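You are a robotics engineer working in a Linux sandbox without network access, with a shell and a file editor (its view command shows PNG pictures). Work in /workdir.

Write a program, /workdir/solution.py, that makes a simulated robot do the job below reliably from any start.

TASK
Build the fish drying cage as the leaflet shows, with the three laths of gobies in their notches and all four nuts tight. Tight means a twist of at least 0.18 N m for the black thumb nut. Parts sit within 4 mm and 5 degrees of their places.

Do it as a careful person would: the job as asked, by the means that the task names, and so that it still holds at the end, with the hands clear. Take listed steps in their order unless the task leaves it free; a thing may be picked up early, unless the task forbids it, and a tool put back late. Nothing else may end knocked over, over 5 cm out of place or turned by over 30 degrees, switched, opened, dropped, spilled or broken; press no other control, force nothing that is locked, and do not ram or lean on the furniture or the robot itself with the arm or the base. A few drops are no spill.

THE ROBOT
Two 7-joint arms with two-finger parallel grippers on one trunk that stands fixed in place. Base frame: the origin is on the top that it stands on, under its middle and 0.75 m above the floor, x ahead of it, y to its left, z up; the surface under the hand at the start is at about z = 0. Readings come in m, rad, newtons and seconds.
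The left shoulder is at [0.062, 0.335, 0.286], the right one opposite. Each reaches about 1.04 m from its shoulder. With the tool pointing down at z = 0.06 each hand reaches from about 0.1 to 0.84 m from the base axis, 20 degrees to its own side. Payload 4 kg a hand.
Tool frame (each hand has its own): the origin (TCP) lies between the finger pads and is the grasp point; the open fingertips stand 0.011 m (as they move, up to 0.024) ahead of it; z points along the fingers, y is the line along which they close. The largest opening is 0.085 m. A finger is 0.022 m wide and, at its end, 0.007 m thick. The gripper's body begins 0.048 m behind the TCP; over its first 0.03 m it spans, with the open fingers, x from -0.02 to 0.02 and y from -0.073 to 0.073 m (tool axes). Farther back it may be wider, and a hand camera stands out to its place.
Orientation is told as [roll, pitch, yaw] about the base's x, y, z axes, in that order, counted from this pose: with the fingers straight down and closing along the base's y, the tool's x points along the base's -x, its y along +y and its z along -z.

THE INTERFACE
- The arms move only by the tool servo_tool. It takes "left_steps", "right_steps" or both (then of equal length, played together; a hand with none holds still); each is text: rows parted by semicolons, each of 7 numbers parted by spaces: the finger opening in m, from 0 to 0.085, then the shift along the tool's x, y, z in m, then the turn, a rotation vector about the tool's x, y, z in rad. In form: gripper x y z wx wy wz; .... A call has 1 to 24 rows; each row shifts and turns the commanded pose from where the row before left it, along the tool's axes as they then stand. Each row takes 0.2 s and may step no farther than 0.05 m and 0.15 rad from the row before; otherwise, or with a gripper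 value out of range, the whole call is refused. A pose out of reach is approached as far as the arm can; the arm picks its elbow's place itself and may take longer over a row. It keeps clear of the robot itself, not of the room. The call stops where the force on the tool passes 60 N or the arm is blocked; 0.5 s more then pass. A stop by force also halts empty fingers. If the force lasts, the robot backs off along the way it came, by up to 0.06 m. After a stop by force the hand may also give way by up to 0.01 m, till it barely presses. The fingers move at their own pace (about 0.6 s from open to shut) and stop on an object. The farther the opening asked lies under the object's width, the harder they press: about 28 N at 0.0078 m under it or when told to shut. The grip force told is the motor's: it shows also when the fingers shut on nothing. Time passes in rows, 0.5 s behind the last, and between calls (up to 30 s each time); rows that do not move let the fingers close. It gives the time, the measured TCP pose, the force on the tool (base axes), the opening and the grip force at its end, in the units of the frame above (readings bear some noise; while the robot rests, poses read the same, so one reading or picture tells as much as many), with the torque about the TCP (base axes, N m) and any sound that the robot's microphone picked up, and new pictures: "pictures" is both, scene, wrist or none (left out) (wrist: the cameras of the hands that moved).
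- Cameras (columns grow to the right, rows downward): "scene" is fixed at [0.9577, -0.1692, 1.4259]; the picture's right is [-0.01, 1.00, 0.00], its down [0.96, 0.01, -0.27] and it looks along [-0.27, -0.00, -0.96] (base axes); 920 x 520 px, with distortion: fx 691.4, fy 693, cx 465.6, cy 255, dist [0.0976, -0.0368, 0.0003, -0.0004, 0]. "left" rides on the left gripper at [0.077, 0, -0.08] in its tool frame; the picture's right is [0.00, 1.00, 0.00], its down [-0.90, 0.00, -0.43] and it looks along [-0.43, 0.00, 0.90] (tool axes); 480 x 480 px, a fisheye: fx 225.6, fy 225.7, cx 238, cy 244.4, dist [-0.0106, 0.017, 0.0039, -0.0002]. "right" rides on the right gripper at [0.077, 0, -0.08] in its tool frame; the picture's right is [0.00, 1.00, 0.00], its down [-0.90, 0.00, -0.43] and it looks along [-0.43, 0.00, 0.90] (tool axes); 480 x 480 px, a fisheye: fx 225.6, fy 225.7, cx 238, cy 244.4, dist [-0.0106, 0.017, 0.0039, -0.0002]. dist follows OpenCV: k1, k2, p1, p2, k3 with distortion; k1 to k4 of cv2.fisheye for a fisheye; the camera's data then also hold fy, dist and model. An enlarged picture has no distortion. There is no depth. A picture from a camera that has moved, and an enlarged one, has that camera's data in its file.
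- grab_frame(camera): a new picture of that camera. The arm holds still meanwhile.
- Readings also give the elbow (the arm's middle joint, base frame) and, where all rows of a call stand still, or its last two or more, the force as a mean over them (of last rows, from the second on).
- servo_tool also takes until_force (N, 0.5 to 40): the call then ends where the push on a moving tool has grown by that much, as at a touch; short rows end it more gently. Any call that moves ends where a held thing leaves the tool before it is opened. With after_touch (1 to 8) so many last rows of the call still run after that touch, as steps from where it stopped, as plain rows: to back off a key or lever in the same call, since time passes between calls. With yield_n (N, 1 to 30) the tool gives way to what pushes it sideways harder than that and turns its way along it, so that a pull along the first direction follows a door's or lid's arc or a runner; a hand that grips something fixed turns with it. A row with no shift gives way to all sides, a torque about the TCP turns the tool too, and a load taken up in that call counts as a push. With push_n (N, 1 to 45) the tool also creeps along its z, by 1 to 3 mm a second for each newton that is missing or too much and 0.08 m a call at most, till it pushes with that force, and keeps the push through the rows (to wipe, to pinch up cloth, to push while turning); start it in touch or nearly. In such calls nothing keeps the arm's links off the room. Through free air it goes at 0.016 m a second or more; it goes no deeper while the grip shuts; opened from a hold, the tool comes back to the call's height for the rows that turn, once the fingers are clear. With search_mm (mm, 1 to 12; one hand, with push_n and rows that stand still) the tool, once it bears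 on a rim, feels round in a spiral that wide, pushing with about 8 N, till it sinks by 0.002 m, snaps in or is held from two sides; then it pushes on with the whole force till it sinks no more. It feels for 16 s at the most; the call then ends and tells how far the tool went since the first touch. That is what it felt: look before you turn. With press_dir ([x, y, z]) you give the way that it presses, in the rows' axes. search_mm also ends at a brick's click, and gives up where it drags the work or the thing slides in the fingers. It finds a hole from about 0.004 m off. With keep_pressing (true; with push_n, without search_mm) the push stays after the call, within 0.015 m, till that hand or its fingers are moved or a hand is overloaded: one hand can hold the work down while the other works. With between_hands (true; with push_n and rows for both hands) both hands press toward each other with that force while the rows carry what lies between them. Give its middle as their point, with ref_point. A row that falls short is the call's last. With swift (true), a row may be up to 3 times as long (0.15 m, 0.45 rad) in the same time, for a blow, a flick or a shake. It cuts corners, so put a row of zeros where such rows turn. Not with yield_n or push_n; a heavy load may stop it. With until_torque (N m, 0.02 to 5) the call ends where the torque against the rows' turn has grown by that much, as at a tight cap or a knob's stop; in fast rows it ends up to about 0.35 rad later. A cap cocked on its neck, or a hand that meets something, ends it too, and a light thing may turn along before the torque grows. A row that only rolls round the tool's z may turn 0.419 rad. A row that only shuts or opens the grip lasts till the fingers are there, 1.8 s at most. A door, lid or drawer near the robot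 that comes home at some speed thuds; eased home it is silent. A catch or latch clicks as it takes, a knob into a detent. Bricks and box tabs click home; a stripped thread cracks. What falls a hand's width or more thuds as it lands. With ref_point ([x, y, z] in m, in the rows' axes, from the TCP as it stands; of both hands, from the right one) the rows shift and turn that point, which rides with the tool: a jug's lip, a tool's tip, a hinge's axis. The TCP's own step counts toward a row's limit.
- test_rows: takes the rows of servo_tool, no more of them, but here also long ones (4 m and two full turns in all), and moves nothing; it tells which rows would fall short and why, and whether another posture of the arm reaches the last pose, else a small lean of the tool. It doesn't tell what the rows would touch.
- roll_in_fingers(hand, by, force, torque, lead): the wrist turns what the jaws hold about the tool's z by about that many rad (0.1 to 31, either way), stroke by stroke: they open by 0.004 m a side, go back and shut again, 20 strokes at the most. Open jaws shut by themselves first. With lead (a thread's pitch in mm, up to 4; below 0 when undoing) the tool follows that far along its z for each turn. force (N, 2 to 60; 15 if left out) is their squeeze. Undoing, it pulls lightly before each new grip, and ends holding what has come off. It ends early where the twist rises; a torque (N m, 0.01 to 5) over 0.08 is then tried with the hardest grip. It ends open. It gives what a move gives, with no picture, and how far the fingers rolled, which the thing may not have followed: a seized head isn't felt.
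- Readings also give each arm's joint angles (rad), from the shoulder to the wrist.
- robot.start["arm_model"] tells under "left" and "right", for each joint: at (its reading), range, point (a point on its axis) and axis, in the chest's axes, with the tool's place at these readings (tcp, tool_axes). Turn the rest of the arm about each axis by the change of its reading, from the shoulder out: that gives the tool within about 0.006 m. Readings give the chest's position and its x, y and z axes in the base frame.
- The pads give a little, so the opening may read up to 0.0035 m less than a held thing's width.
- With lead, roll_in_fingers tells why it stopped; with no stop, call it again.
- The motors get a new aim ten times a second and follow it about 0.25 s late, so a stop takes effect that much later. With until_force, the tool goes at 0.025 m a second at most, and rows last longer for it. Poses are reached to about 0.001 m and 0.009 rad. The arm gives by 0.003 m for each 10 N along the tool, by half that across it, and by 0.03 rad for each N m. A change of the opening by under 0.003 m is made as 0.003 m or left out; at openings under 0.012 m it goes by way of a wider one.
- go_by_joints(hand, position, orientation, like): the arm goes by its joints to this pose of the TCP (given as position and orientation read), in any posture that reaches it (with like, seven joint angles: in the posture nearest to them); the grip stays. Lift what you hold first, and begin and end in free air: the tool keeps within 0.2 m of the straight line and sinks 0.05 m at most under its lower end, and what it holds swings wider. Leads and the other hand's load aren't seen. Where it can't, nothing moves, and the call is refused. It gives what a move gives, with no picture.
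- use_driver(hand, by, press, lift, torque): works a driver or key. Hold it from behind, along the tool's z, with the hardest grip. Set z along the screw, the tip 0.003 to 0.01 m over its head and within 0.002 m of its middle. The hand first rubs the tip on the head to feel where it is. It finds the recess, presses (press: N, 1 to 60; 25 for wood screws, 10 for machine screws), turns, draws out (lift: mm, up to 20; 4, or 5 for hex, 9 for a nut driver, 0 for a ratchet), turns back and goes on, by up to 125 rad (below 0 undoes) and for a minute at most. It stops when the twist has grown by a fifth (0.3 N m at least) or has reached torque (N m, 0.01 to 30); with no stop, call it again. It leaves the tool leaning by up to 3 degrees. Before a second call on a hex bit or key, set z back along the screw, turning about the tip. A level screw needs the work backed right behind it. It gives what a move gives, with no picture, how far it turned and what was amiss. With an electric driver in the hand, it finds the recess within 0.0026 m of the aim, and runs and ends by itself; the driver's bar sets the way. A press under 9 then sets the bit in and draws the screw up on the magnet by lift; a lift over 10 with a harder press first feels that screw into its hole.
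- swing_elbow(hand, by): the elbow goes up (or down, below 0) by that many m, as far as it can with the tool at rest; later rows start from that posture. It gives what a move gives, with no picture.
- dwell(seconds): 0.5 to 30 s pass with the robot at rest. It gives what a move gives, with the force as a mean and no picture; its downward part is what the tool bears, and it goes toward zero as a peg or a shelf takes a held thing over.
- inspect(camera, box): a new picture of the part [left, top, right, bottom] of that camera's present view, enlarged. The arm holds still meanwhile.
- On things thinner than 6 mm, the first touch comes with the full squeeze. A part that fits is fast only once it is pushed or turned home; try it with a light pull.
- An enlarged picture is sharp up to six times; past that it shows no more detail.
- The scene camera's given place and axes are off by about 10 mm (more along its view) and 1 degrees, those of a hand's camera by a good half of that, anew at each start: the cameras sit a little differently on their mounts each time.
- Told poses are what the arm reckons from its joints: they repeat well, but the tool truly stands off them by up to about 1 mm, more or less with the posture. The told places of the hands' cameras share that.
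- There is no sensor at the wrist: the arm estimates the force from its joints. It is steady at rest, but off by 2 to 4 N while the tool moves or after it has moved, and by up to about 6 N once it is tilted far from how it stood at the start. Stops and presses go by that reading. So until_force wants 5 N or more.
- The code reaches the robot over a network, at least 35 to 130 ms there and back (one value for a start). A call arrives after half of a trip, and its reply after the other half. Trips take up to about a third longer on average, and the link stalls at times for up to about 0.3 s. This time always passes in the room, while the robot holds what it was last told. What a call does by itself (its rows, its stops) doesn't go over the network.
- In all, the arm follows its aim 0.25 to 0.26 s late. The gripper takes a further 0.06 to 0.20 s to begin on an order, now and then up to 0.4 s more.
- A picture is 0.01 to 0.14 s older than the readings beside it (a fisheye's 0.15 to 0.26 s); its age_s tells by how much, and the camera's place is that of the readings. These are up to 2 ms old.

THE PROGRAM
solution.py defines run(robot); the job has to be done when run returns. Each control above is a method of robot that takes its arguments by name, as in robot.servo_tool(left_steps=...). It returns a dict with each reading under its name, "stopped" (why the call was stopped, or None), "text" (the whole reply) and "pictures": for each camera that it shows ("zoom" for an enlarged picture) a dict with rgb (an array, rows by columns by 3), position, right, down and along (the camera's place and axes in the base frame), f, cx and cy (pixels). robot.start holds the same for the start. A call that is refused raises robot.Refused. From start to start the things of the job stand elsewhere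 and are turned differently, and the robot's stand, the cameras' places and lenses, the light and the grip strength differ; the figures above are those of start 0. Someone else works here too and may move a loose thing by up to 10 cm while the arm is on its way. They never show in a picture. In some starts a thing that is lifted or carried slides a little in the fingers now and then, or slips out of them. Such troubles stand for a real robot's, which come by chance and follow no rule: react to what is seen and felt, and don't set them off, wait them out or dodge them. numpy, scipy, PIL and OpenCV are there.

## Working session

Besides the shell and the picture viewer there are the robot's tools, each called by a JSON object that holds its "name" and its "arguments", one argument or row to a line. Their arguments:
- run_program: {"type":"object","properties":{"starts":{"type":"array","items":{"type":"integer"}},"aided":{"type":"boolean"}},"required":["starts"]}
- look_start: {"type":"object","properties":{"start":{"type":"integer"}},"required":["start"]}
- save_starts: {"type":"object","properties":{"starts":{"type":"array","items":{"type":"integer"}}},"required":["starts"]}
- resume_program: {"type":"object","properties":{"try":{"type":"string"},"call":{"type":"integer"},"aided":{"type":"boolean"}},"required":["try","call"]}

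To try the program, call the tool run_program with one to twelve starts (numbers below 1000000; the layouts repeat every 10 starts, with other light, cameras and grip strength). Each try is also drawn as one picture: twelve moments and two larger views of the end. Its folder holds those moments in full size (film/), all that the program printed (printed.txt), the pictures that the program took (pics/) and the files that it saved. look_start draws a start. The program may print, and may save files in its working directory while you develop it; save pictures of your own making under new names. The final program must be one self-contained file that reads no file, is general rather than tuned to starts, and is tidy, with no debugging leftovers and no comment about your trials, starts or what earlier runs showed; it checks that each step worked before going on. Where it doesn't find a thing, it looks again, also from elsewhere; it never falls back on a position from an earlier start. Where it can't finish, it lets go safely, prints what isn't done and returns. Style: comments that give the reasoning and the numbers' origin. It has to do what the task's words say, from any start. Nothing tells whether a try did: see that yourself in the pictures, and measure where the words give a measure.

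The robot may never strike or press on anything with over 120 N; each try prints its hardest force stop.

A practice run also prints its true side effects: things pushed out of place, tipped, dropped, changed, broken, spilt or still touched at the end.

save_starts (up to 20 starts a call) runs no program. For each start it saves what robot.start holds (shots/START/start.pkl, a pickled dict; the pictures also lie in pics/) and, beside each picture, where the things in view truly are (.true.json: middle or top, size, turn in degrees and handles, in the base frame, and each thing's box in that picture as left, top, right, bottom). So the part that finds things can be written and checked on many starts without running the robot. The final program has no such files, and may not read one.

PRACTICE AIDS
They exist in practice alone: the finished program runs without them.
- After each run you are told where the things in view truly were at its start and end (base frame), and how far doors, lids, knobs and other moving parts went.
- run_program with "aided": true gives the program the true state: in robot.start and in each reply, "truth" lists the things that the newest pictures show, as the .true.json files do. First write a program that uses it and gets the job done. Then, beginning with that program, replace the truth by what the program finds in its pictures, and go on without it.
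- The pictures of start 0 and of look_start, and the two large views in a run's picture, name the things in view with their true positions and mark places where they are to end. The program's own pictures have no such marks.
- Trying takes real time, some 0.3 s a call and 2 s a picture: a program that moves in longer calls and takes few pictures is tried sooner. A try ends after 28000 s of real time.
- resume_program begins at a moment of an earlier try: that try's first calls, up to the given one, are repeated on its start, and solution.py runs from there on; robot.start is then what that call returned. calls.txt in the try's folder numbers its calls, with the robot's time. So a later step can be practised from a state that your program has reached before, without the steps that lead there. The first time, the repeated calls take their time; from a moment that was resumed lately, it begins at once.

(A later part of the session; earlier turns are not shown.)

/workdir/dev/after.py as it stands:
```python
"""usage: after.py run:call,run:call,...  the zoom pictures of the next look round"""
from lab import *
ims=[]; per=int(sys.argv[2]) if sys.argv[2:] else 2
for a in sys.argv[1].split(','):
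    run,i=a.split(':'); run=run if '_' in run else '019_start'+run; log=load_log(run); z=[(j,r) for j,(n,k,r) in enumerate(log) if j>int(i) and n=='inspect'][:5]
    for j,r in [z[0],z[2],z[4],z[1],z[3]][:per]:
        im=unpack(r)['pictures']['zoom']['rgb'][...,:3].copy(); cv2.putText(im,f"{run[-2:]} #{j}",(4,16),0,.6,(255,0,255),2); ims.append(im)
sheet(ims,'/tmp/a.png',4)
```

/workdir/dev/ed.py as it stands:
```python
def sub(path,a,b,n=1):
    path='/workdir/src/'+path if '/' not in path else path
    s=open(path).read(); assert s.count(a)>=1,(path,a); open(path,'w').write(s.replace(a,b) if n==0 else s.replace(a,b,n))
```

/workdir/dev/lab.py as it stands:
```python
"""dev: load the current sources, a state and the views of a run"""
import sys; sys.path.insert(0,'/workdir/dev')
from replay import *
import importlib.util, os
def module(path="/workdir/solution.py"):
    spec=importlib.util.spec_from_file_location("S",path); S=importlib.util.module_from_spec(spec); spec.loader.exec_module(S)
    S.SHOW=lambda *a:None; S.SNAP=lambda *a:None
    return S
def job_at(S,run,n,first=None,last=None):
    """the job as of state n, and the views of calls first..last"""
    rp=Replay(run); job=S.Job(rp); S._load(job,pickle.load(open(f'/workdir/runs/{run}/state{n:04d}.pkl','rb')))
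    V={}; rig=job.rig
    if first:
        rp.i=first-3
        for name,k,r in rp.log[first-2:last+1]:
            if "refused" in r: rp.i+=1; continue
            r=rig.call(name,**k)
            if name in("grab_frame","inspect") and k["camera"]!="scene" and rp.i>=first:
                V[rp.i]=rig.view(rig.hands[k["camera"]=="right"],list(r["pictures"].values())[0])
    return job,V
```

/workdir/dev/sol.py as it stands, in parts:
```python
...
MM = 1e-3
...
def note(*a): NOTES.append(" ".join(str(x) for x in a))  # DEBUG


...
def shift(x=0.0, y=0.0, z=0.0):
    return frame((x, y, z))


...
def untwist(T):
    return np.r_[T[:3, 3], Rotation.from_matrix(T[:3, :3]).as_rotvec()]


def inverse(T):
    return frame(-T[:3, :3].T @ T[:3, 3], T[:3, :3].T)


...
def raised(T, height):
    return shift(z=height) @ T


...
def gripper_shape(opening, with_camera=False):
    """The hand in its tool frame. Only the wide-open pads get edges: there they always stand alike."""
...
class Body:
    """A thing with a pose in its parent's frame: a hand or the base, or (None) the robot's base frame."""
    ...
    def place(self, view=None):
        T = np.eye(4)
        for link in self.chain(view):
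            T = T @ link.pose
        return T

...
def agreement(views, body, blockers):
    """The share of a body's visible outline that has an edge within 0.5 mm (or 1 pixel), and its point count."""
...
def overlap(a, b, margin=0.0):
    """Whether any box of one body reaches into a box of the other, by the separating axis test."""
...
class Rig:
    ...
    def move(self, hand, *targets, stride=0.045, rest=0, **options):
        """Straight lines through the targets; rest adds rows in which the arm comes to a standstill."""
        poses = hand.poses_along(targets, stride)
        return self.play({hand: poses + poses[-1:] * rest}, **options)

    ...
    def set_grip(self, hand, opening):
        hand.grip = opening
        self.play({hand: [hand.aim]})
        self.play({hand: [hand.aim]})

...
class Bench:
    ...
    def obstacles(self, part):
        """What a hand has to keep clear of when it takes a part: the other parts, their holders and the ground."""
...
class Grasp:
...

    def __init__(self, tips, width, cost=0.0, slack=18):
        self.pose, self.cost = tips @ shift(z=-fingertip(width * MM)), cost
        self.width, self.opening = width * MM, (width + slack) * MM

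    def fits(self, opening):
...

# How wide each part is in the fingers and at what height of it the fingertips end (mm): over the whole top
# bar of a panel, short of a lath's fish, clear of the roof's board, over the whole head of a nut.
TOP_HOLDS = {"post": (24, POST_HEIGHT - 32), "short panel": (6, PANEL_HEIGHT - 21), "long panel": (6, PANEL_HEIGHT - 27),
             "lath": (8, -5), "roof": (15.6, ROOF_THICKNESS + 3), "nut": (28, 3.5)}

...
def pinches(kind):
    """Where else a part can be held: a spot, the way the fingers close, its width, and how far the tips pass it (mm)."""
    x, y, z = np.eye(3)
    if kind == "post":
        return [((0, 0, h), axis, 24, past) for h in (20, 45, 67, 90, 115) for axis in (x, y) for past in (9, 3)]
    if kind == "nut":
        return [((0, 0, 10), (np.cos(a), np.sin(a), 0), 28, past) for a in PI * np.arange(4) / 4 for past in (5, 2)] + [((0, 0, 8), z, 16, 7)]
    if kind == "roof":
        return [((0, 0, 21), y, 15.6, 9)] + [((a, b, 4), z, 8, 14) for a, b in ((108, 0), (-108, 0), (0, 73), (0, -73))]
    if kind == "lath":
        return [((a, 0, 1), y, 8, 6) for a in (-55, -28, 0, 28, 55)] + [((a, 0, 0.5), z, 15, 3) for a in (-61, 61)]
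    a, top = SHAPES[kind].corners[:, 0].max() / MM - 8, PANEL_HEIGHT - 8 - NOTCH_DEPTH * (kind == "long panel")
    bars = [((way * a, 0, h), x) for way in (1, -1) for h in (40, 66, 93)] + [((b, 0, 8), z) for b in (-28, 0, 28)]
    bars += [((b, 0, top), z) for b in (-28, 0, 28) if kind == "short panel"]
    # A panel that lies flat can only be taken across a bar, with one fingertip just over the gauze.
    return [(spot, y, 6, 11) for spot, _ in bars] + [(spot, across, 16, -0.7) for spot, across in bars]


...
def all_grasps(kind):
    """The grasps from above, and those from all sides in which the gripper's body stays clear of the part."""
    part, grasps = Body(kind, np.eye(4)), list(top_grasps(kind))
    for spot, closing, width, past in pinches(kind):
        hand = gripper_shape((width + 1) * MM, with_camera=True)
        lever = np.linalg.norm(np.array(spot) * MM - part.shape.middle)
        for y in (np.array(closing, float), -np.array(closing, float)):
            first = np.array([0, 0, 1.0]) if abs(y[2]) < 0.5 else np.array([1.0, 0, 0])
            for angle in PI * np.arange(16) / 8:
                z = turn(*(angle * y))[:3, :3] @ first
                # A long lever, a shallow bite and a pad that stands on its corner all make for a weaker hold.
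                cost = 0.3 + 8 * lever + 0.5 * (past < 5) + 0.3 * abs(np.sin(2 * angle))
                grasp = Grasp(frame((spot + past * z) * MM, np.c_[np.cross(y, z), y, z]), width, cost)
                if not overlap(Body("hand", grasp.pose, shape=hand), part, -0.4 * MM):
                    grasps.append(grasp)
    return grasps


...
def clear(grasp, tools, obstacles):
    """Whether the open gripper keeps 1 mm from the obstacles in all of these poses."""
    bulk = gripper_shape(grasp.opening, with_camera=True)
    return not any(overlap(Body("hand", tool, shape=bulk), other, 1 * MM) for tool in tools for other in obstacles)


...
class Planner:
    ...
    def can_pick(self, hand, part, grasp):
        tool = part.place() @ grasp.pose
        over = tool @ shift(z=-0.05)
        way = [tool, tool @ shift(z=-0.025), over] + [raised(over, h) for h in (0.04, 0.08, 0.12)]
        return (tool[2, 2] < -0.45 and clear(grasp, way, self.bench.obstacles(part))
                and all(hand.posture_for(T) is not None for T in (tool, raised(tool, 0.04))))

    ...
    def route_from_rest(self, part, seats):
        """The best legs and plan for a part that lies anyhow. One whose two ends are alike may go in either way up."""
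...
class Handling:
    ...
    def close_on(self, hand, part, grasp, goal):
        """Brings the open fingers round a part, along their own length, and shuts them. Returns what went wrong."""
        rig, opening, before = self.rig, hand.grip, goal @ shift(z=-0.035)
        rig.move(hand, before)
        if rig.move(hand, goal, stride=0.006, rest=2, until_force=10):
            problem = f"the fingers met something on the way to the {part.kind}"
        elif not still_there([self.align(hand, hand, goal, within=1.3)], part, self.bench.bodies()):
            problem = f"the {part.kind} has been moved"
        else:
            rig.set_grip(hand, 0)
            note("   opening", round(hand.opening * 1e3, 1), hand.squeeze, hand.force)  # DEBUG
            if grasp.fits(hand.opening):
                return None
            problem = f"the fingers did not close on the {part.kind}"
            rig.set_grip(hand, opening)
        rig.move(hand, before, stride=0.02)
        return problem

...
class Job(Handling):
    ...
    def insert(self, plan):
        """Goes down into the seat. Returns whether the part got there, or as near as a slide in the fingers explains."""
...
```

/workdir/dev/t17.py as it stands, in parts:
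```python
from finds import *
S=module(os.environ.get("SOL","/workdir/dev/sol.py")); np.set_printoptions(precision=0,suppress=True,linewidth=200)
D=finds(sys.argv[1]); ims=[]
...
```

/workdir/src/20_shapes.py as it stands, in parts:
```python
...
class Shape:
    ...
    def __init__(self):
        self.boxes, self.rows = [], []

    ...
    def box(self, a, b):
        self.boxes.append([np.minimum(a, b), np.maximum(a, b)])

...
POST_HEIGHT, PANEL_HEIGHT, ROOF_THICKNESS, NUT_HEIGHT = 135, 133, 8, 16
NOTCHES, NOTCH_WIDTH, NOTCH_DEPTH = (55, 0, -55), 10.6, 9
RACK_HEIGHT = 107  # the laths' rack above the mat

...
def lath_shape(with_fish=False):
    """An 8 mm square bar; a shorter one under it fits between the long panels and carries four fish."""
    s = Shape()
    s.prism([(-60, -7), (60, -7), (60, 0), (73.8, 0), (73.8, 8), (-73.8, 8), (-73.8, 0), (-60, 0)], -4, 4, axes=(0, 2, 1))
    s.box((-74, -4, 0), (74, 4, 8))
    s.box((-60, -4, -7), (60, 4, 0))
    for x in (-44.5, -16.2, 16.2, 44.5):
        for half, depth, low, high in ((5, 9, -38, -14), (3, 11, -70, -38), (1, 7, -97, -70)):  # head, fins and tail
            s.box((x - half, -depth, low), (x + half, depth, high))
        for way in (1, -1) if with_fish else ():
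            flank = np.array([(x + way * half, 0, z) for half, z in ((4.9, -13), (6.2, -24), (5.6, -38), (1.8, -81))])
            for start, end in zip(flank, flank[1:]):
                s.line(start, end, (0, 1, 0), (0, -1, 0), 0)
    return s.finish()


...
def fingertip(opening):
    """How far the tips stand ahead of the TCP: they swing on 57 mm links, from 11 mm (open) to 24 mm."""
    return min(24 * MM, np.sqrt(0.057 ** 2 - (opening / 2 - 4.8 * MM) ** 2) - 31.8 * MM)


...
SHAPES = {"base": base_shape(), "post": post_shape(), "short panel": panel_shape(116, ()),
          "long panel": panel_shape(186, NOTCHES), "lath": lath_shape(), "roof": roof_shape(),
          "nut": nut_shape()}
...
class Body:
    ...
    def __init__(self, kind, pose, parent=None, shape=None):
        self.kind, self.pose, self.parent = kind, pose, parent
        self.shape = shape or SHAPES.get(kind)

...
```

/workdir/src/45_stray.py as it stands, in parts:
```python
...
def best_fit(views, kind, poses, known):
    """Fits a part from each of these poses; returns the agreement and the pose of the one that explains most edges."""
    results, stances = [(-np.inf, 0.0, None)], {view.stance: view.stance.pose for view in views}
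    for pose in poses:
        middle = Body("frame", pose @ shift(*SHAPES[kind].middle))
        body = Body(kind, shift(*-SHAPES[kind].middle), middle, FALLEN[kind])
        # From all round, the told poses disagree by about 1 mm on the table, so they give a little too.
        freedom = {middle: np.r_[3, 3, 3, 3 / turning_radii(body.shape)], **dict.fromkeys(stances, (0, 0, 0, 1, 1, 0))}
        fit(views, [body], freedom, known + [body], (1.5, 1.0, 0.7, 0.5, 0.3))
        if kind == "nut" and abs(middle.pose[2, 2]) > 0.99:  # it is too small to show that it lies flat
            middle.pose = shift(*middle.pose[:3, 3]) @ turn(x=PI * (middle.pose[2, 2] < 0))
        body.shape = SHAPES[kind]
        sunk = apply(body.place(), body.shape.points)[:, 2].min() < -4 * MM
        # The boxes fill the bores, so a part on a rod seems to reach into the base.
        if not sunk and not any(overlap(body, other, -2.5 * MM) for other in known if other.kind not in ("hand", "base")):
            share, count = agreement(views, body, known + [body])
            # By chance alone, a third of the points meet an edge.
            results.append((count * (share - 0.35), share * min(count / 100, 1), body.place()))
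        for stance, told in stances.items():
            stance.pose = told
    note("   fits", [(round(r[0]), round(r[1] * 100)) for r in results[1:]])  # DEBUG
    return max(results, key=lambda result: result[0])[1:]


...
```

View /tmp/a.png

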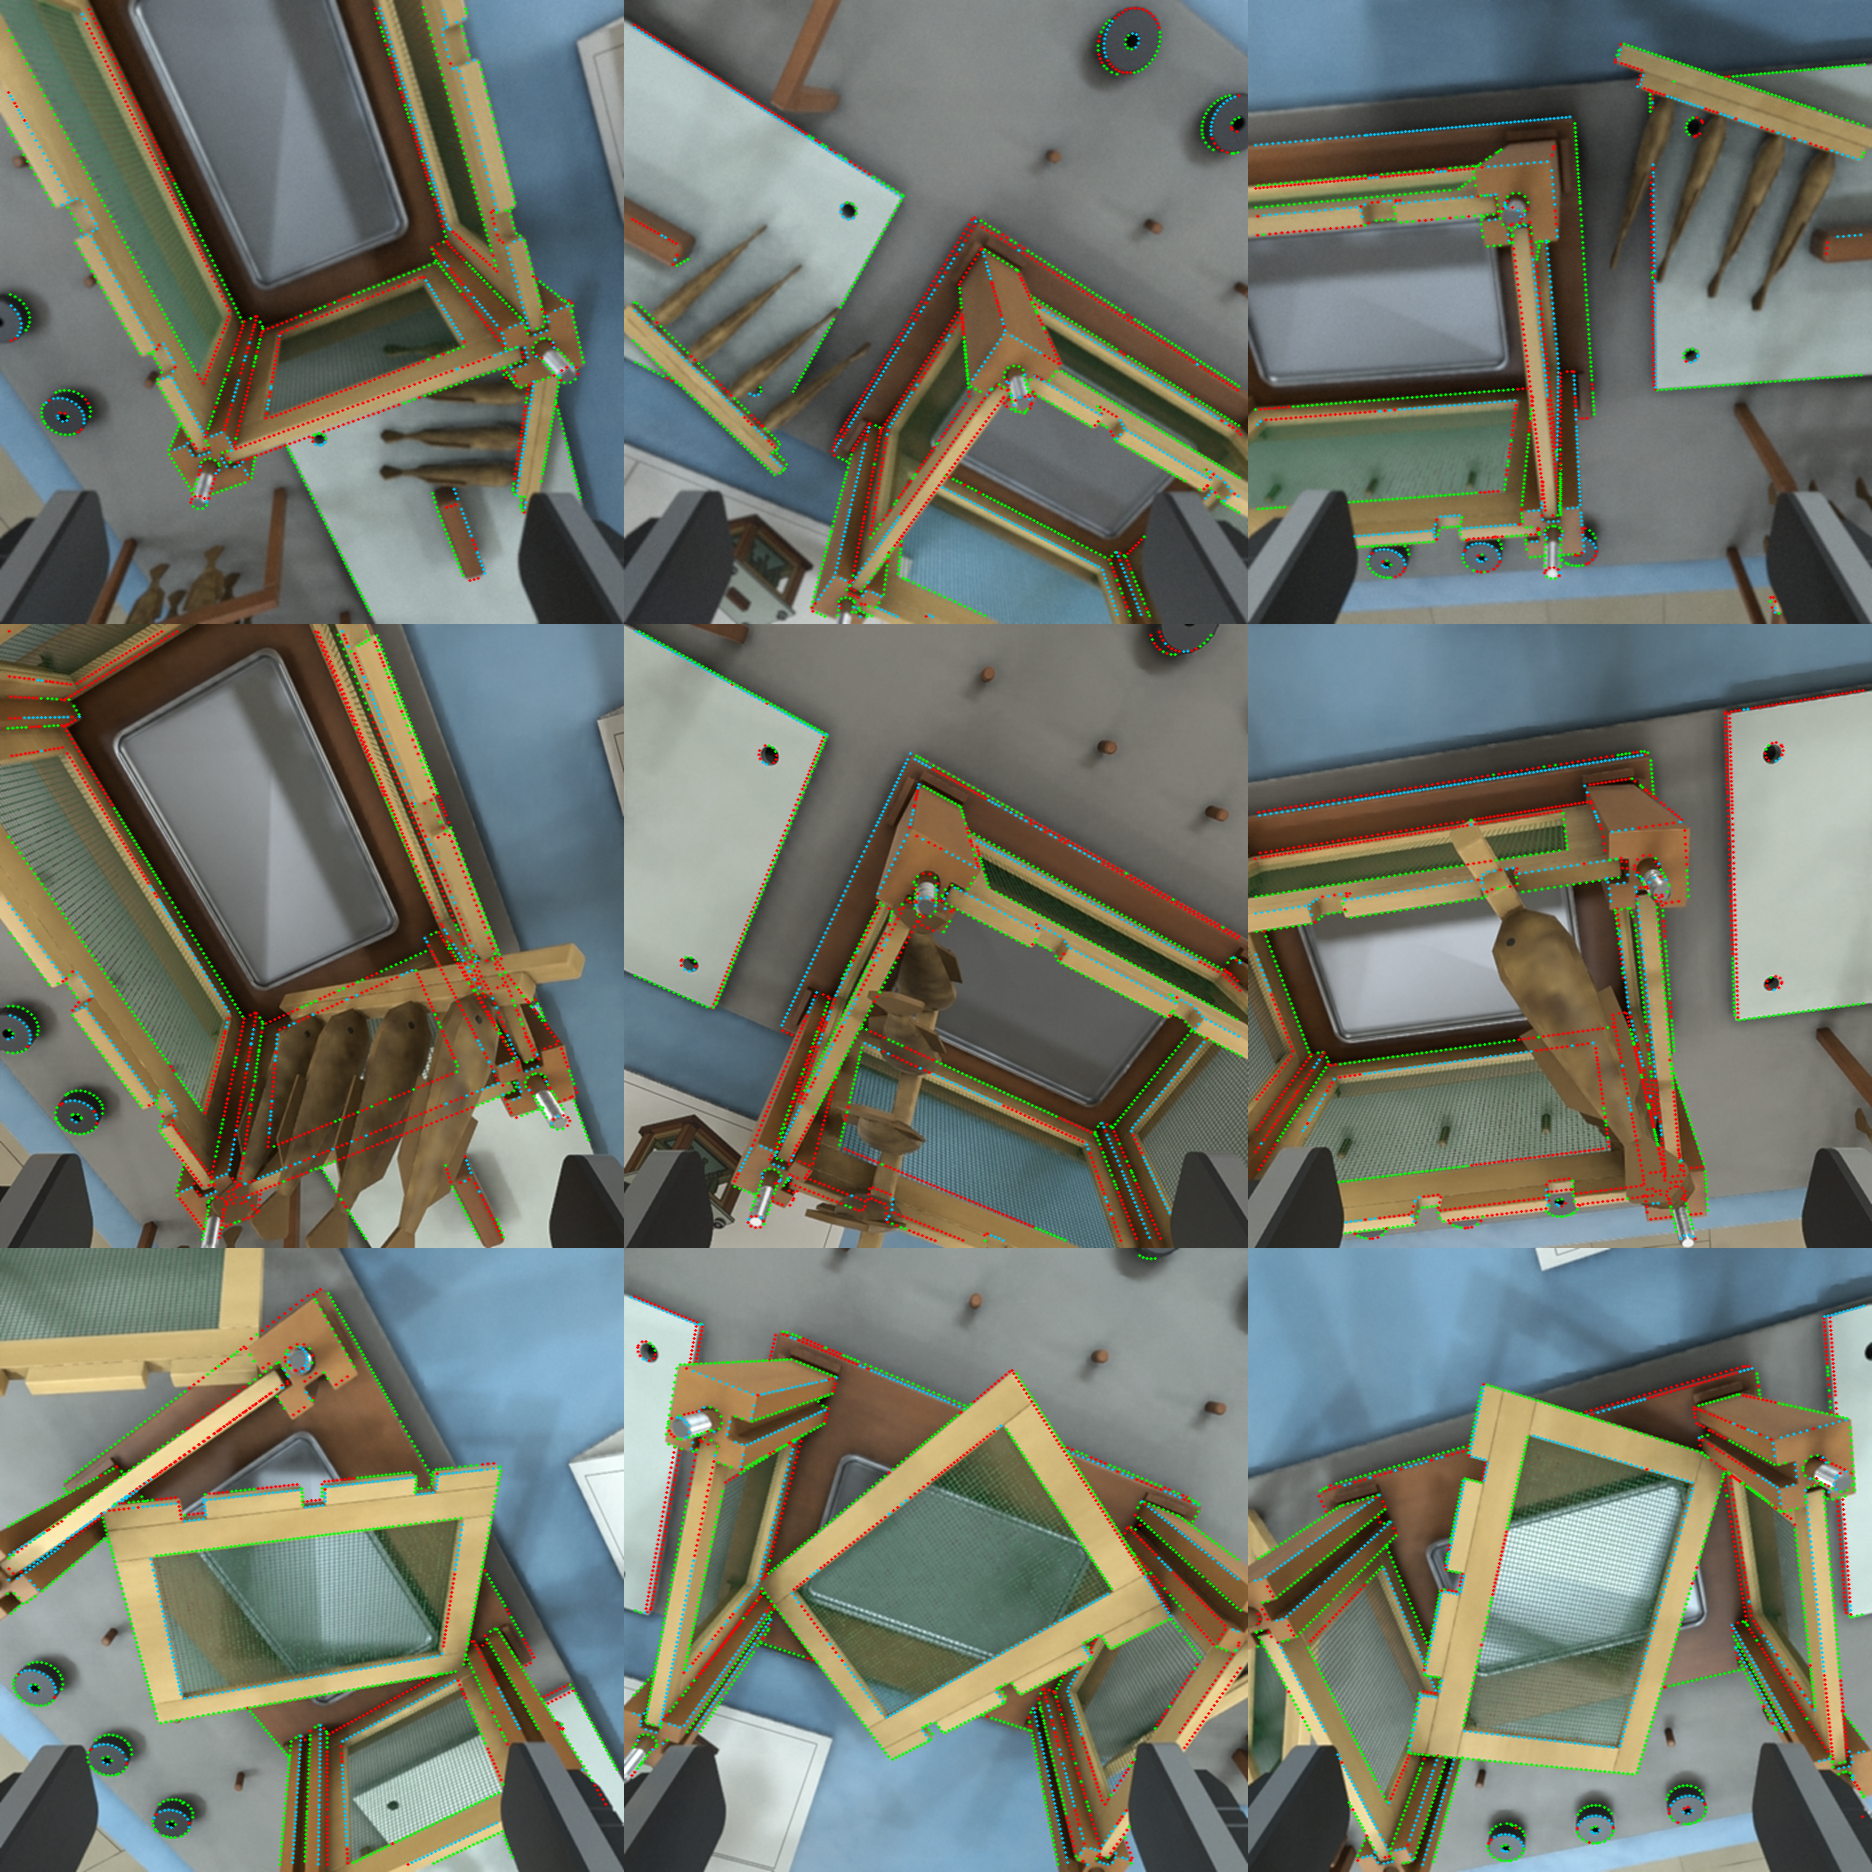

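```bash
cd /workdir; python3 - <<'EOF'
import sys; sys.path.insert(0,'/workdir/dev')
from ed import sub
f='20_shapes.py'
sub(f,'''        for half, depth, low, high in ((5, 9, -38, -14), (3, 11, -70, -38), (1, 7, -97, -70)):  # head, fins and tail
            s.box((x - half, -depth, low), (x + half, depth, high))
''','''        for half, depth, low, high in ((5, 9, -38, -14), (3, 11, -70, -38), (1, 7, -97, -70)):  # head, fins and tail
            depth = 1 if with_fish else depth
            s.box((x - half, -depth, low), (x + half, depth, high))
''')
sub('45_stray.py','''        body.shape = SHAPES[kind]
        sunk''','''        sunk''')
sub('45_stray.py','''            share, count = agreement(views, body, known + [body])
            # By''','''            body.shape = SHAPES[kind]
            share, count = agreement(views, body, known + [body])
            # By''')
EOF
sed -n '/SETBACK #524/,$p' runs/019_start90/notes.txt | grep -v "cands\|fits\|base 0\|refit\|there 0" | cut -c1-210 | head -60
```

```text
SETBACK #524 the long panel slipped out of the right hand
#541 guess long panel 0.93 [ 504.9 -434.3   39.9]
#557 close long panel 0.93 (array([ 571.2, -427. ,   40.2]), 90)
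== state 573 t 839.9 fill
plan [('right', array([-85. , -24.7,  93. , -69.3, -69.3, -69.3]), 16.0), ('left', array([ 0.,  0., -5.,  0.,  0.,  0.]), 6.0), ('right', array([ -0.,   0., 130.,   0., 180.,   0.]), 6.0)]
   elbow [ -4.2  34.2 -62.  163.7  20.9 123.  226.4]
#584 pick long panel right share 0.90 moved [ 0.1 -0.  -1.5  2.3  1.8 -9.4] [ 503.6 -434.4   40.1]
   miss [ 0.1  1.  -0.3 -2.6 -3.2 -2.5]
   opening 0.0 32.0 [0.8 0.2 2. ]
SETBACK #592 the fingers did not close on the long panel
#610 guess long panel 0.95 [ 504.9 -434.9   39.9]
#626 close long panel 0.93 (array([ 571. , -427.8,   40.3]), 90)
== state 642 t 973.3 fill
plan [('right', array([ 85. , -24.7,  66. , -69.3, -69.3, -69.3]), 16.0), ('left', array([  0.,   0.,  -5.,   0.,   0., 180.]), 6.0), ('right', array([ -0.,   0., 130.,   0., 180.,   0.]), 6.0)]
   elbow [ 16.6  29.8 -32.3 164.4   9.9 121.6 237.4]
#653 pick long panel right share 0.97 moved [-0.1 -0.4 -1.5  1.4  3.2 -3. ] [ 503.4 -434.8   40.6]
   miss [-0.9  0.5 -0.4  2.  -1.  -1.9]
   opening 0.0 33.0 [-0.1  0.5  1. ]
SETBACK #661 the fingers did not close on the long panel
   elbow [  12.    48.5   58.5  140.7  -26.9  133.  -222.4]
#681 guess long panel 0.94 [ 508.8 -421.8   38.3]
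#697 close long panel 0.92 (array([ 575.6, -419.3,   39.5]), 89)
== state 713 t 1115.6 fill
plan [('right', array([ 85. , -24.7,  40. , -69.3, -69.3, -69.3]), 16.0), ('left', array([  0.,   0.,  -5.,   0.,   0., 180.]), 6.0), ('right', array([ -0.,   0., 130.,   0., 180.,   0.]), 6.0)]
   elbow [ 25.   29.  -21.5 164.6   6.8 121.1 240. ]
#724 pick long panel right share 0.97 moved [-0.1 -0.5 -1.8 -0.   3.8 -2.3] [ 507.4 -421.9   38.9]
   miss [ 0.1  0.2 -0.4  1.9  0.7 -1.6]
   call 729 servo_tool STOP stopped in row 1 (right hand): the held thing left the tool; the commanded pose is now the measured one | t: 1147.7
SETBACK #729 stopped in row 1 (right hand): the held thing left the tool; the commanded pose is now the measured one
   elbow [  85.    32.1   73.7  167.2  -22.2  123.6 -220.8]
== state 748 t 1173.1 fill
plan [('right', array([ 85. , -24.7,  40. , -69.3, -69.3, -69.3]), 16.0), ('left', array([  0.,   0.,  -5.,   0.,   0., 180.]), 6.0), ('right', array([ -0.,   0., 130.,   0., 180.,   0.]), 6.0)]
#757 pick long panel right share 0.96 moved [-0.3  0.6  1.1  2.9 10.3  2.5] [ 508.5 -421.7   38.3]
   miss [-0.4 -0.2 -0.4 -2.9  0.6 -3.1]
   opening 0.0 33.0 [ 1.2 -1.1  2.7]
SETBACK #765 the fingers did not close on the long panel
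   elbow [ -17.8   46.1    7.3  137.7   -3.3  130.6 -242.1]
#784 guess long panel 0.93 [ 511.6 -411.5   36.6]
   elbow [-16.1  46.1  -5.1 137.7   2.3 130.2 245.7]
   elbow [  14.7   49.9   57.8  138.2  -27.1  134.  -221.8]
#804 close long panel 0.91 (array([ 578.2, -411.2,   39. ]), 88)
== state 820 t 1317.3 fill
plan [('right', array([ 85. , -24.7,  66. , -69.3, -69.3, -69.3]), 16.0), ('left', array([  0.,   0.,  -5.,   0.,   0., 180.]), 6.0), ('right', array([ -0.,   0., 130.,   0., 180.,   0.]), 6.0)]
   elbow [ -2.6  33.  -59.2 164.4  19.2 122.3 228.3]
#831 pick long panel right share 0.97 moved [-0.2 -0.3 -1.6 -2.1  3.9 -0.4] [ 510.2 -411.3   37.1]
   miss [-0.9  0.5 -0.6 -1.2  0.3 -1.5]
   opening 0.0 33.5 [0.2 1.4 3.2]
SETBACK #839 the fingers did not close on the long panel
#856 guess long panel 0.93 [ 512.3 -411.    36.7]
#872 close long panel 0.91 (array([ 579. , -411.1,   39.1]), 88)
== state 888 t 1453.2 fill
plan [('right', array([ 85. , -24.7,  93. , -69.3, -69.3, -69.3]), 16.0), ('left', array([ 0.,  0., -5.,  0.,  0.,  0.]), 6.0), ('right', array([ -0.,   0., 130.,   0., 180.,   0.]), 6.0)]
#897 pick long panel right share 0.94 moved [-0.2 -0.3 -1.5 -2.   4.5  0.9] [ 511.1 -410.9   37.2]
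   miss [-1.3 -0.7 -0.9 -2.7  2.  -8.5]
   miss [-0.5 -1.3 -0.9 -2.4  2.  -8.7]
   opening 0.0 33.0 [0.6 0.1 4. ]
SETBACK #907 the fingers did not close on the long panel
== state 907 t 1486.3 
cwd /workdir/runs/019_start90
```

```bash
cd /workdir/dev; for s in 85 91 93 99; do echo "-- $s"; grep "SETBACK\|close \|== state.*fill\|^plan \[" ../runs/019_start$s/notes.txt | sed -n '/forced drop of the [sl][ho][on][rg]\|slipped/,$p' | cut -c1-190 | head -9; done; python3 after.py 85:335,91:332,93:554,99:468 2
```

```text
-- 85
SETBACK #319 forced drop of the short panel
#352 close short panel 0.90 (array([ 492.9, -308.3,   66.9]), 76)
== state 368 t 488.4 fill
SETBACK #368 no hand can bring a short panel to its place
#404 close short panel 0.90 (array([ 493. , -308.2,   66.9]), 76)
== state 420 t 599.6 fill
SETBACK #420 no hand can bring a short panel to its place
#456 close short panel 0.91 (array([ 493. , -308.2,   66.9]), 76)
== state 474 t 712.4 fill
-- 91
SETBACK #316 forced drop of the short panel
#350 close short panel 0.89 (array([ 521.3, -166.8,   64.9]), 31)
== state 367 t 504.4 fill
SETBACK #367 no hand can bring a short panel to its place
#401 close short panel 0.89 (array([ 521.3, -166.8,   64.9]), 31)
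== state 420 t 621.2 fill
SETBACK #420 no hand can bring a short panel to its place
#454 close short panel 0.89 (array([ 521.3, -166.8,   64.9]), 31)
== state 473 t 736.8 fill
-- 93
SETBACK #538 forced drop of the long panel
#571 close long panel 0.87 (array([ 458.2, -356. ,   23.9]), 78)
== state 587 t 827.7 fill
plan [('right', array([-85. , -24.7,  40. , -69.3,  69.3,  69.3]), 16.0), ('left', array([  0.,   0.,  -5.,   0.,   0., 180.]), 6.0), ('right', array([ -0.,   0., 130.,   0., 180.,   0.]), 6
SETBACK #606 the fingers did not close on the long panel
#639 close long panel 0.86 (array([ 448.8, -356. ,   23.8]), 78)
== state 657 t 966.7 fill
plan [('right', array([-85. , -24.7,  66. , -69.3,  69.3,  69.3]), 16.0), ('left', array([  0.,   0.,  -5.,   0.,   0., 180.]), 6.0), ('right', array([ -0.,   0., 130.,   0., 180.,   0.]), 6
SETBACK #676 the fingers did not close on the long panel
-- 99
SETBACK #452 the long panel slipped out of the right hand
== state 486 t 688.4 fill
SETBACK #504 forced drop of the long panel
#553 close long panel 0.85 (array([ 488.7, -362.1,   62.8]), 37)
#589 close long panel 0.88 (array([ 472.1, -176.1,   67.8]), 76)
== state 605 t 968.7 fill
plan [('right', array([-85. , -24.7,  66. , -69.3,  69.3,  69.3]), 16.0), ('left', array([   0.,   -0.,  130., -180.,    0.,    0.]), 6.0)]
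SETBACK #619 the fingers did not close on the long panel
== state 655 t 1060.2 fill
```

View /tmp/a.png

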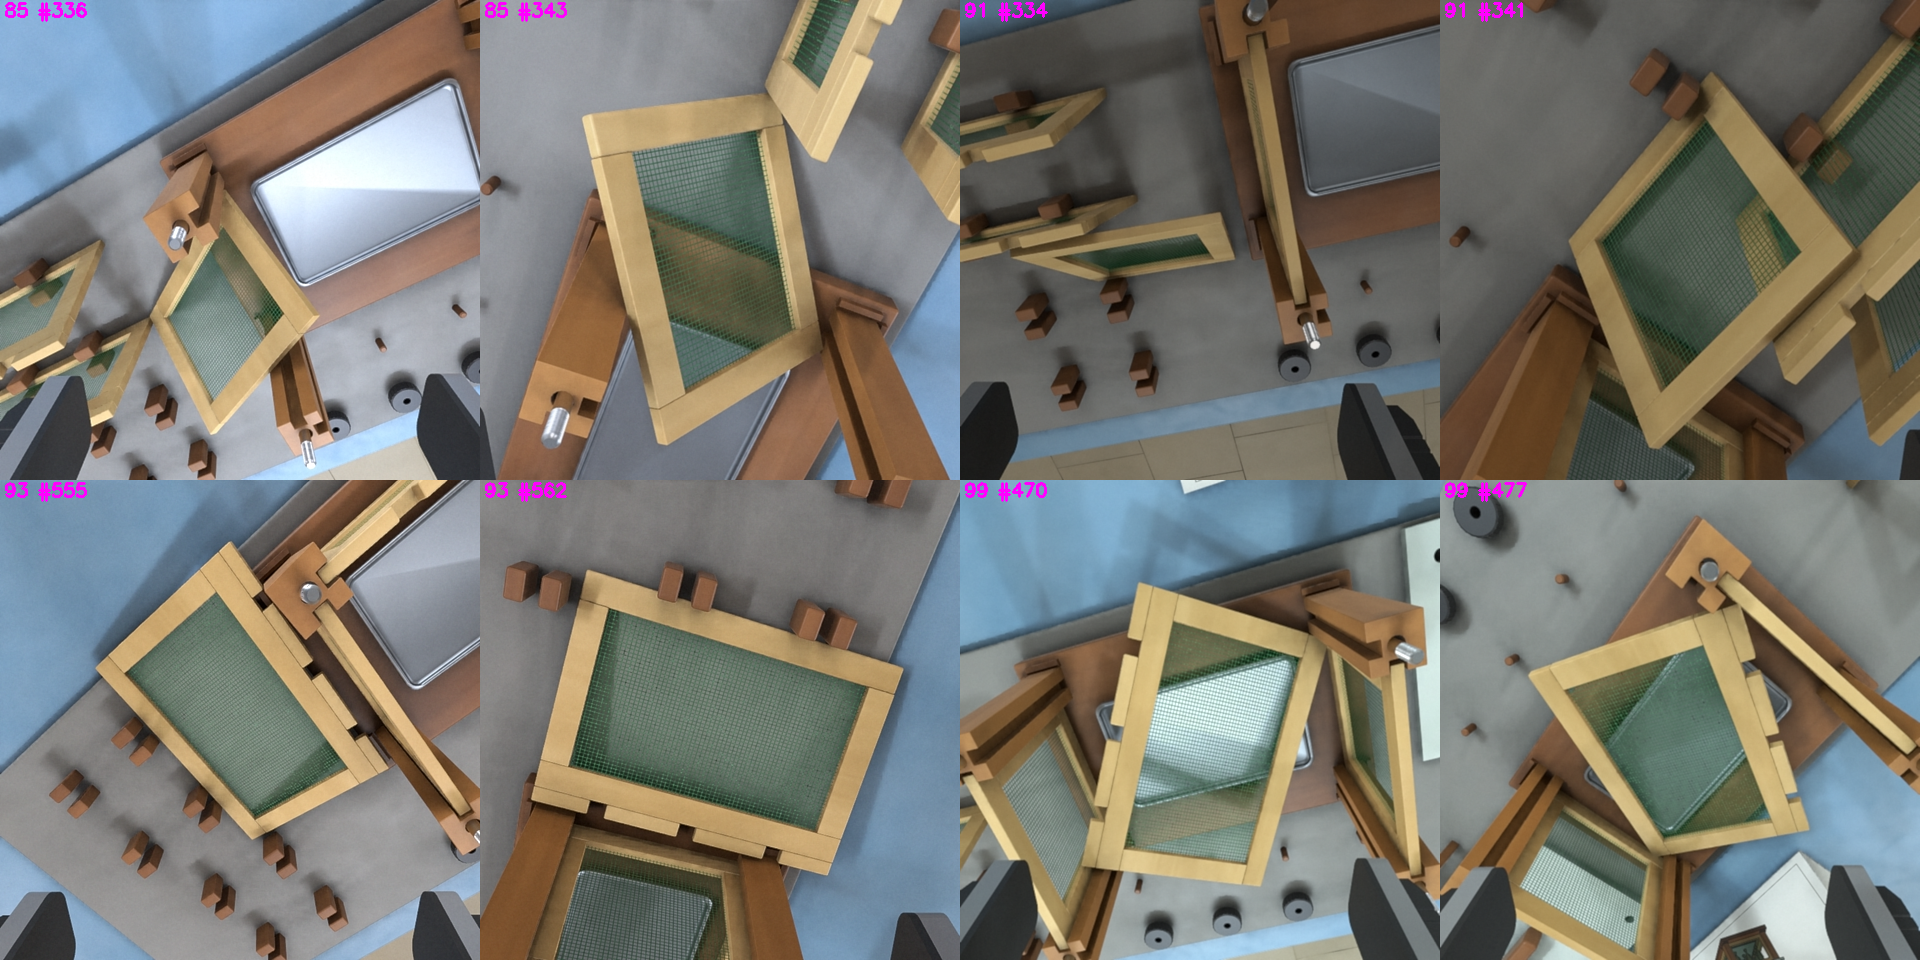

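```bash
cd /workdir; cat src/*.py dev/hook.py > dev/sol.py; cd dev; cat > t18.py <<'EOF'
from lab import *
import collections,time
S=module("/workdir/dev/sol.py"); np.set_printoptions(precision=0,suppress=True,linewidth=200)
for a in sys.argv[1].split(','):
    run,n=a.split(':'); job,V=job_at(S,run if '_' in run else '019_start'+run,int(n)); b=job.bench; P=job.planner
    for part in [p for p in b.parts if p.strayed and p.parent is None]:
        C=collections.Counter(); ok=[]; obs=b.obstacles(part)
        for g in S.all_grasps(part.kind):
            tool=part.place()@g.pose
            if tool[2,2]>=-0.45: C['steep']+=1; continue
            bulk=S.gripper_shape(g.opening,with_camera=True); over=tool@S.shift(z=-0.05)
            hit={o.kind for o in obs if S.overlap(S.Body('hand',tool,shape=bulk),o,1e-3)}
            if hit: C['at:'+'+'.join(sorted(hit))]+=1; continue
            if not S.clear(g,[tool@S.shift(z=-0.025),over]+[S.raised(over,h) for h in (.04,.08,.12)],obs): C['way']+=1; continue
            h=[h.name for h in job.rig.hands if P.can_pick(h,part,g)]; C['ok' if h else 'reach']+=1
            if h: ok.append((h,S.untwist(g.pose)*(1e3,1e3,1e3,57,57,57),g.width*1e3))
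        print(a,part.kind,len(S.all_grasps(part.kind)),dict(C)); [print('    ',*o) for o in ok[:4]]
        seats=[s for s in job.seats(part.kind) if not s.plan]; t=time.time(); legs,plan=P.route_from_rest(part,seats)
        print('  route',[(h.name,S.untwist(g.pose)*(1e3,1e3,1e3,57,57,57),g.width*1e3) for h,g in legs],'%.0fs'%(time.time()-t))
EOF
python3 t18.py 85:368,91:367,95:565,99:605
```

```text
85:368 short panel 130 {'steep': 80, 'at:base+post+short panel': 7, 'reach': 3, 'at:base+post': 18, 'at:base': 1, 'at:post': 2, 'at:base+post+room+short panel': 1, 'at:long panel+room': 2, 'at:long panel': 7, 'at:base+long panel': 2, 'at:long panel+post': 2, 'at:base+long panel+post': 2, 'at:holder+long panel': 2, 'at:holder+long panel+room': 1}
  route [] 0s
91:367 short panel 130 {'at:long panel': 21, 'at:long panel+post': 1, 'at:long panel+post+short panel': 1, 'at:base+long panel+post+short panel': 4, 'steep': 78, 'at:long panel+short panel': 1, 'at:base': 2, 'at:base+post+short panel': 2, 'at:post': 3, 'at:post+room': 1, 'at:base+post': 2, 'reach': 6, 'at:holder+room': 5, 'at:holder': 1, 'at:holder+nut+room': 1, 'at:nut+room': 1}
  route [] 1s
95:565 lath 102 {'steep': 94, 'at:roof+room': 1, 'at:roof': 2, 'at:holder+roof': 1, 'at:holder+lath': 3, 'at:holder+lath+room': 1}
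  route [] 0s
99:605 long panel 100 {'steep': 82, 'at:base+post+short panel': 10, 'at:base+post+room+short panel': 2, 'at:post': 2, 'ok': 4}
     ['left', 'right'] [-85. -25.  66. -69. -69. -69.] 16.0
     ['left', 'right'] [-85. -25.  66. -69.  69.  69.] 16.0
     ['left', 'right'] [-85. -25.  93. -69. -69. -69.] 16.0
     ['left', 'right'] [-85. -25.  93. -69.  69.  69.] 16.0
  route [('right', array([-85., -25.,  66., -69.,  69.,  69.]), 16.0), ('left', array([   0.,   -0.,  130., -179.,    0.,    0.]), 6.0)] 0s
99:605 long panel 100 {'at:base+long panel+post+short panel': 6, 'at:base+post+short panel': 3, 'at:base+post': 1, 'steep': 72, 'ok': 8, 'at:post': 2, 'at:holder': 2, 'at:holder+room': 6}
     ['right'] [ 85.  25.  40.  69.  69. -69.] 16.0
     ['right'] [ 85.  25.  40.  69. -69.  69.] 16.0
     ['right'] [ 85.  25.  66.  69.  69. -69.] 16.0
     ['right'] [ 85.  25.  66.  69. -69.  69.] 16.0
  route [('right', array([ 85.,  25.,  66.,  69., -69.,  69.]), 16.0), ('left', array([ -0.,   0., 130.,   0., 179.,   0.]), 6.0)] 1s
```

```bash
cd /workdir; cat > /tmp/e3.py <<'EOF'
import sys; sys.path.insert(0,'/workdir/dev')
from ed import sub
f='70_plan.py'
sub(f,'''    def __init__(self, tips, width, cost=0.0, slack=18):
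        self.pose, self.cost = tips @ shift(z=-fingertip(width * MM)), cost
        self.width, self.opening = width * MM, (width + slack) * MM
''','''    def __init__(self, tips, width, cost=0.0, by_touch=False):
        self.pose, self.cost, self.by_touch = tips @ shift(z=-fingertip(width * MM)), cost, by_touch
        self.width, self.opening = width * MM, (width + 18) * MM
''')
sub(f,'''# How wide each part is in the fingers and at what height of it the fingertips end (mm): over the whole top
# bar of a panel, short of a lath's fish, clear of the roof's board, over the whole head of a nut.
TOP_HOLDS = {"post": (24, POST_HEIGHT - 32), "short panel": (6, PANEL_HEIGHT - 21), "long panel": (6, PANEL_HEIGHT - 27),
             "lath": (8, -5),''','''# How wide each part is in the fingers and at what height of it the fingertips end (mm). The grip is as deep as
# the 37 mm pads and the part allow: between the heads of a lath's middle fish, just clear of the roof's board.
TOP_HOLDS = {"post": (24, POST_HEIGHT - 32), "short panel": (6, PANEL_HEIGHT - 32), "long panel": (6, PANEL_HEIGHT - 34),
             "lath": (8, -15),''')
sub(f,'''        return [((a, 0, 1), y, 8, 6) for a in (-55, -28, 0, 28, 55)] + [((a, 0, 0.5), z, 15, 3) for a in (-61, 61)]
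''','''        return ([((a, 0, 1), y, 8, 6) for a in (-55, -28, 0, 28, 55)] + [((a, 0, 0.5), z, 15, past) for a in (-62, 62) for past in (7, 3)]
                + [((a, 0, -27), x, 12, 4) for a in FISH])
''')
sub(f,'''    bars += [((b, 0, top), z) for b in (-28, 0, 28) if kind == "short panel"]
''','''    bars += [((b, 0, top), z) for b in (-28, 0, 28) if kind == "short panel"]
    spots = [spot for spot, _ in bars] + [(b, 0, h) for b in (-a, a) for h in (8, PANEL_HEIGHT - 8)]
    spots += [(b, 0, PANEL_HEIGHT - 8) for b in (-28, 28) if kind == "long panel"]
''')
sub(f,'''    # A panel that lies flat can only be taken across a bar, with one fingertip just over the gauze.
    return [(spot, y, 6, 11) for spot, _ in bars] + ''','''    # A panel that lies flat can only be taken across a bar, with one fingertip on the gauze.
    return [(spot, y, 6, 11) for spot in spots] + ''')
sub(f,'''np.c_[np.cross(y, z), y, z]), width, cost)''','''np.c_[np.cross(y, z), y, z]), width, cost, past < 0)''')
f='20_shapes.py'
sub(f,'for x in (-44.5, -16.2, 16.2, 44.5):','for x in FISH:')
sub(f,'RACK_HEIGHT = 107','FISH = (-44.5, -16.2, 16.2, 44.5)  # where they hang along a lath\nRACK_HEIGHT = 107')
f='75_hands.py'
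sub(f,'''        rig, opening, before = self.rig, hand.grip, goal @ shift(z=-0.035)
''','''        rig, opening, before = self.rig, hand.grip, goal @ shift(z=-0.035)
        goal = goal @ shift(z=-3 * MM * grasp.by_touch)
''')
sub(f,'''        else:
            rig.set_grip(hand, 0)
''','''        else:
            if grasp.by_touch:  # a bite of 3 mm is less than the pictures can vouch for
                rig.move(hand, hand.aim @ shift(z=9 * MM), stride=0.001, until_force=6)
                note("   felt", untwist(inverse(goal) @ hand.pose) * 1e3, hand.force)  # DEBUG
            rig.set_grip(hand, 0)
''')
EOF
python3 /tmp/e3.py; cat src/*.py dev/hook.py > dev/sol.py; cd dev; sed -i "s/            if h: ok.append/            if not h: print('      reach',tool[:3,3]*1e3,tool[:3,2]*100,tool[:3,0]*100,[(h.posture_for(tool,True) is not None) for h in job.rig.hands])\n            if h: ok.append/" t18.py; python3 t18.py 85:368,91:367,95:565 | cut -c1-250
```

```text
      reach [ 549. -321.  107.] [-79.  13. -60.] [ 25. -83. -50.] [False, False]
      reach [ 547. -317.  109.] [-63. -20. -75.] [ 53. -81. -24.] [False, True]
      reach [ 549. -321.  107.] [-79.  13. -60.] [-25.  83.  50.] [False, False]
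      reach [ 566. -347.  100.] [-79.  13. -60.] [ 25. -83. -50.] [False, False]
      reach [ 564. -343.  101.] [-63. -20. -75.] [ 53. -81. -24.] [False, False]
      reach [ 566. -347.  100.] [-79.  13. -60.] [-25.  83.  50.] [False, False]
85:368 short panel 186 {'steep': 118, 'at:base+post+short panel': 9, 'reach': 6, 'at:base+post': 23, 'at:base': 2, 'at:post': 3, 'at:base+post+room+short panel': 3, 'ok': 4, 'at:long panel+room': 2, 'at:long panel': 7, 'at:base+long panel': 2, 'at:lo
     ['left', 'right'] [-62.   0. 130.   0. 112.   0.] 6.0
     ['left', 'right'] [-59.   0. 134.   0. 134.   0.] 6.0
     ['left', 'right'] [-59.   0. 134. 165.   0.  69.] 6.0
     ['right'] [-62.   0. 130. 149.   0.  99.] 6.0
  route [('left', array([-62.,   0., 130.,   0., 112.,   0.]), 6.0), ('right', array([ -0.,   0., 125.,   0., 179.,   0.]), 6.0)] 1s
      reach [ 554. -218.   55.] [-86.   4. -51.] [-51.   3.  86.] [False, False]
      reach [ 540. -218.   78.] [-86.   4. -51.] [-51.   3.  86.] [False, False]
      reach [ 526. -217.  101.] [-86.   4. -51.] [-51.   3.  86.] [False, False]
      reach [ 526. -217.  101.] [-86.   4. -51.] [ 51.  -3. -86.] [False, False]
      reach [ 514. -138.  128.] [-86.   4. -51.] [  -5. -100.    0.] [False, False]
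      reach [ 514. -138.  128.] [-86.   4. -51.] [  5. 100.  -0.] [False, False]
91:367 short panel 186 {'at:long panel': 27, 'at:long panel+short panel': 3, 'at:base+long panel+post': 1, 'at:base+long panel+post+short panel': 5, 'steep': 118, 'at:base': 4, 'at:base+post+short panel': 6, 'ok': 2, 'at:post': 3, 'at:post+room': 1, 
     ['left', 'right'] [ 45.   0. 137.   0. 157.   0.] 6.0
     ['right'] [ 45.   0. 137. 176.   0.  35.] 6.0
  route [('right', array([45.,  0., -4.,  0., 22.,  0.]), 6.0), ('left', array([ -0.,   0., 125.,   0., 179.,   0.]), 6.0)] 4s
95:565 lath 194 {'steep': 146, 'at:roof': 5, 'at:holder+roof': 6, 'at:roof+room': 1, 'at:holder+lath': 16, 'at:holder+lath+room': 1, 'at:holder+post+roof+short panel': 1, 'at:base+lath+long panel+post+roof+short panel': 2, 'at:post+roof+short panel':
     ['right'] [ 16. -18. -35. -52. -52. -78.] 12.0
     ['right'] [ 16. -18. -35. -52.  52.  78.] 12.0
     ['left', 'right'] [ 16. -20. -27. -69.  69.  69.] 12.0
     ['right'] [ 44. -18. -35. -52. -52. -78.] 12.0
  route [('right', array([ 16., -18., -35., -52., -52., -78.]), 12.0), ('left', array([-73.,   0.,   1., 127.,   0., 127.]), 8.0), ('right', array([ -0.,   0.,   9.,   0., 179.,   0.]), 8.0)] 6s
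```

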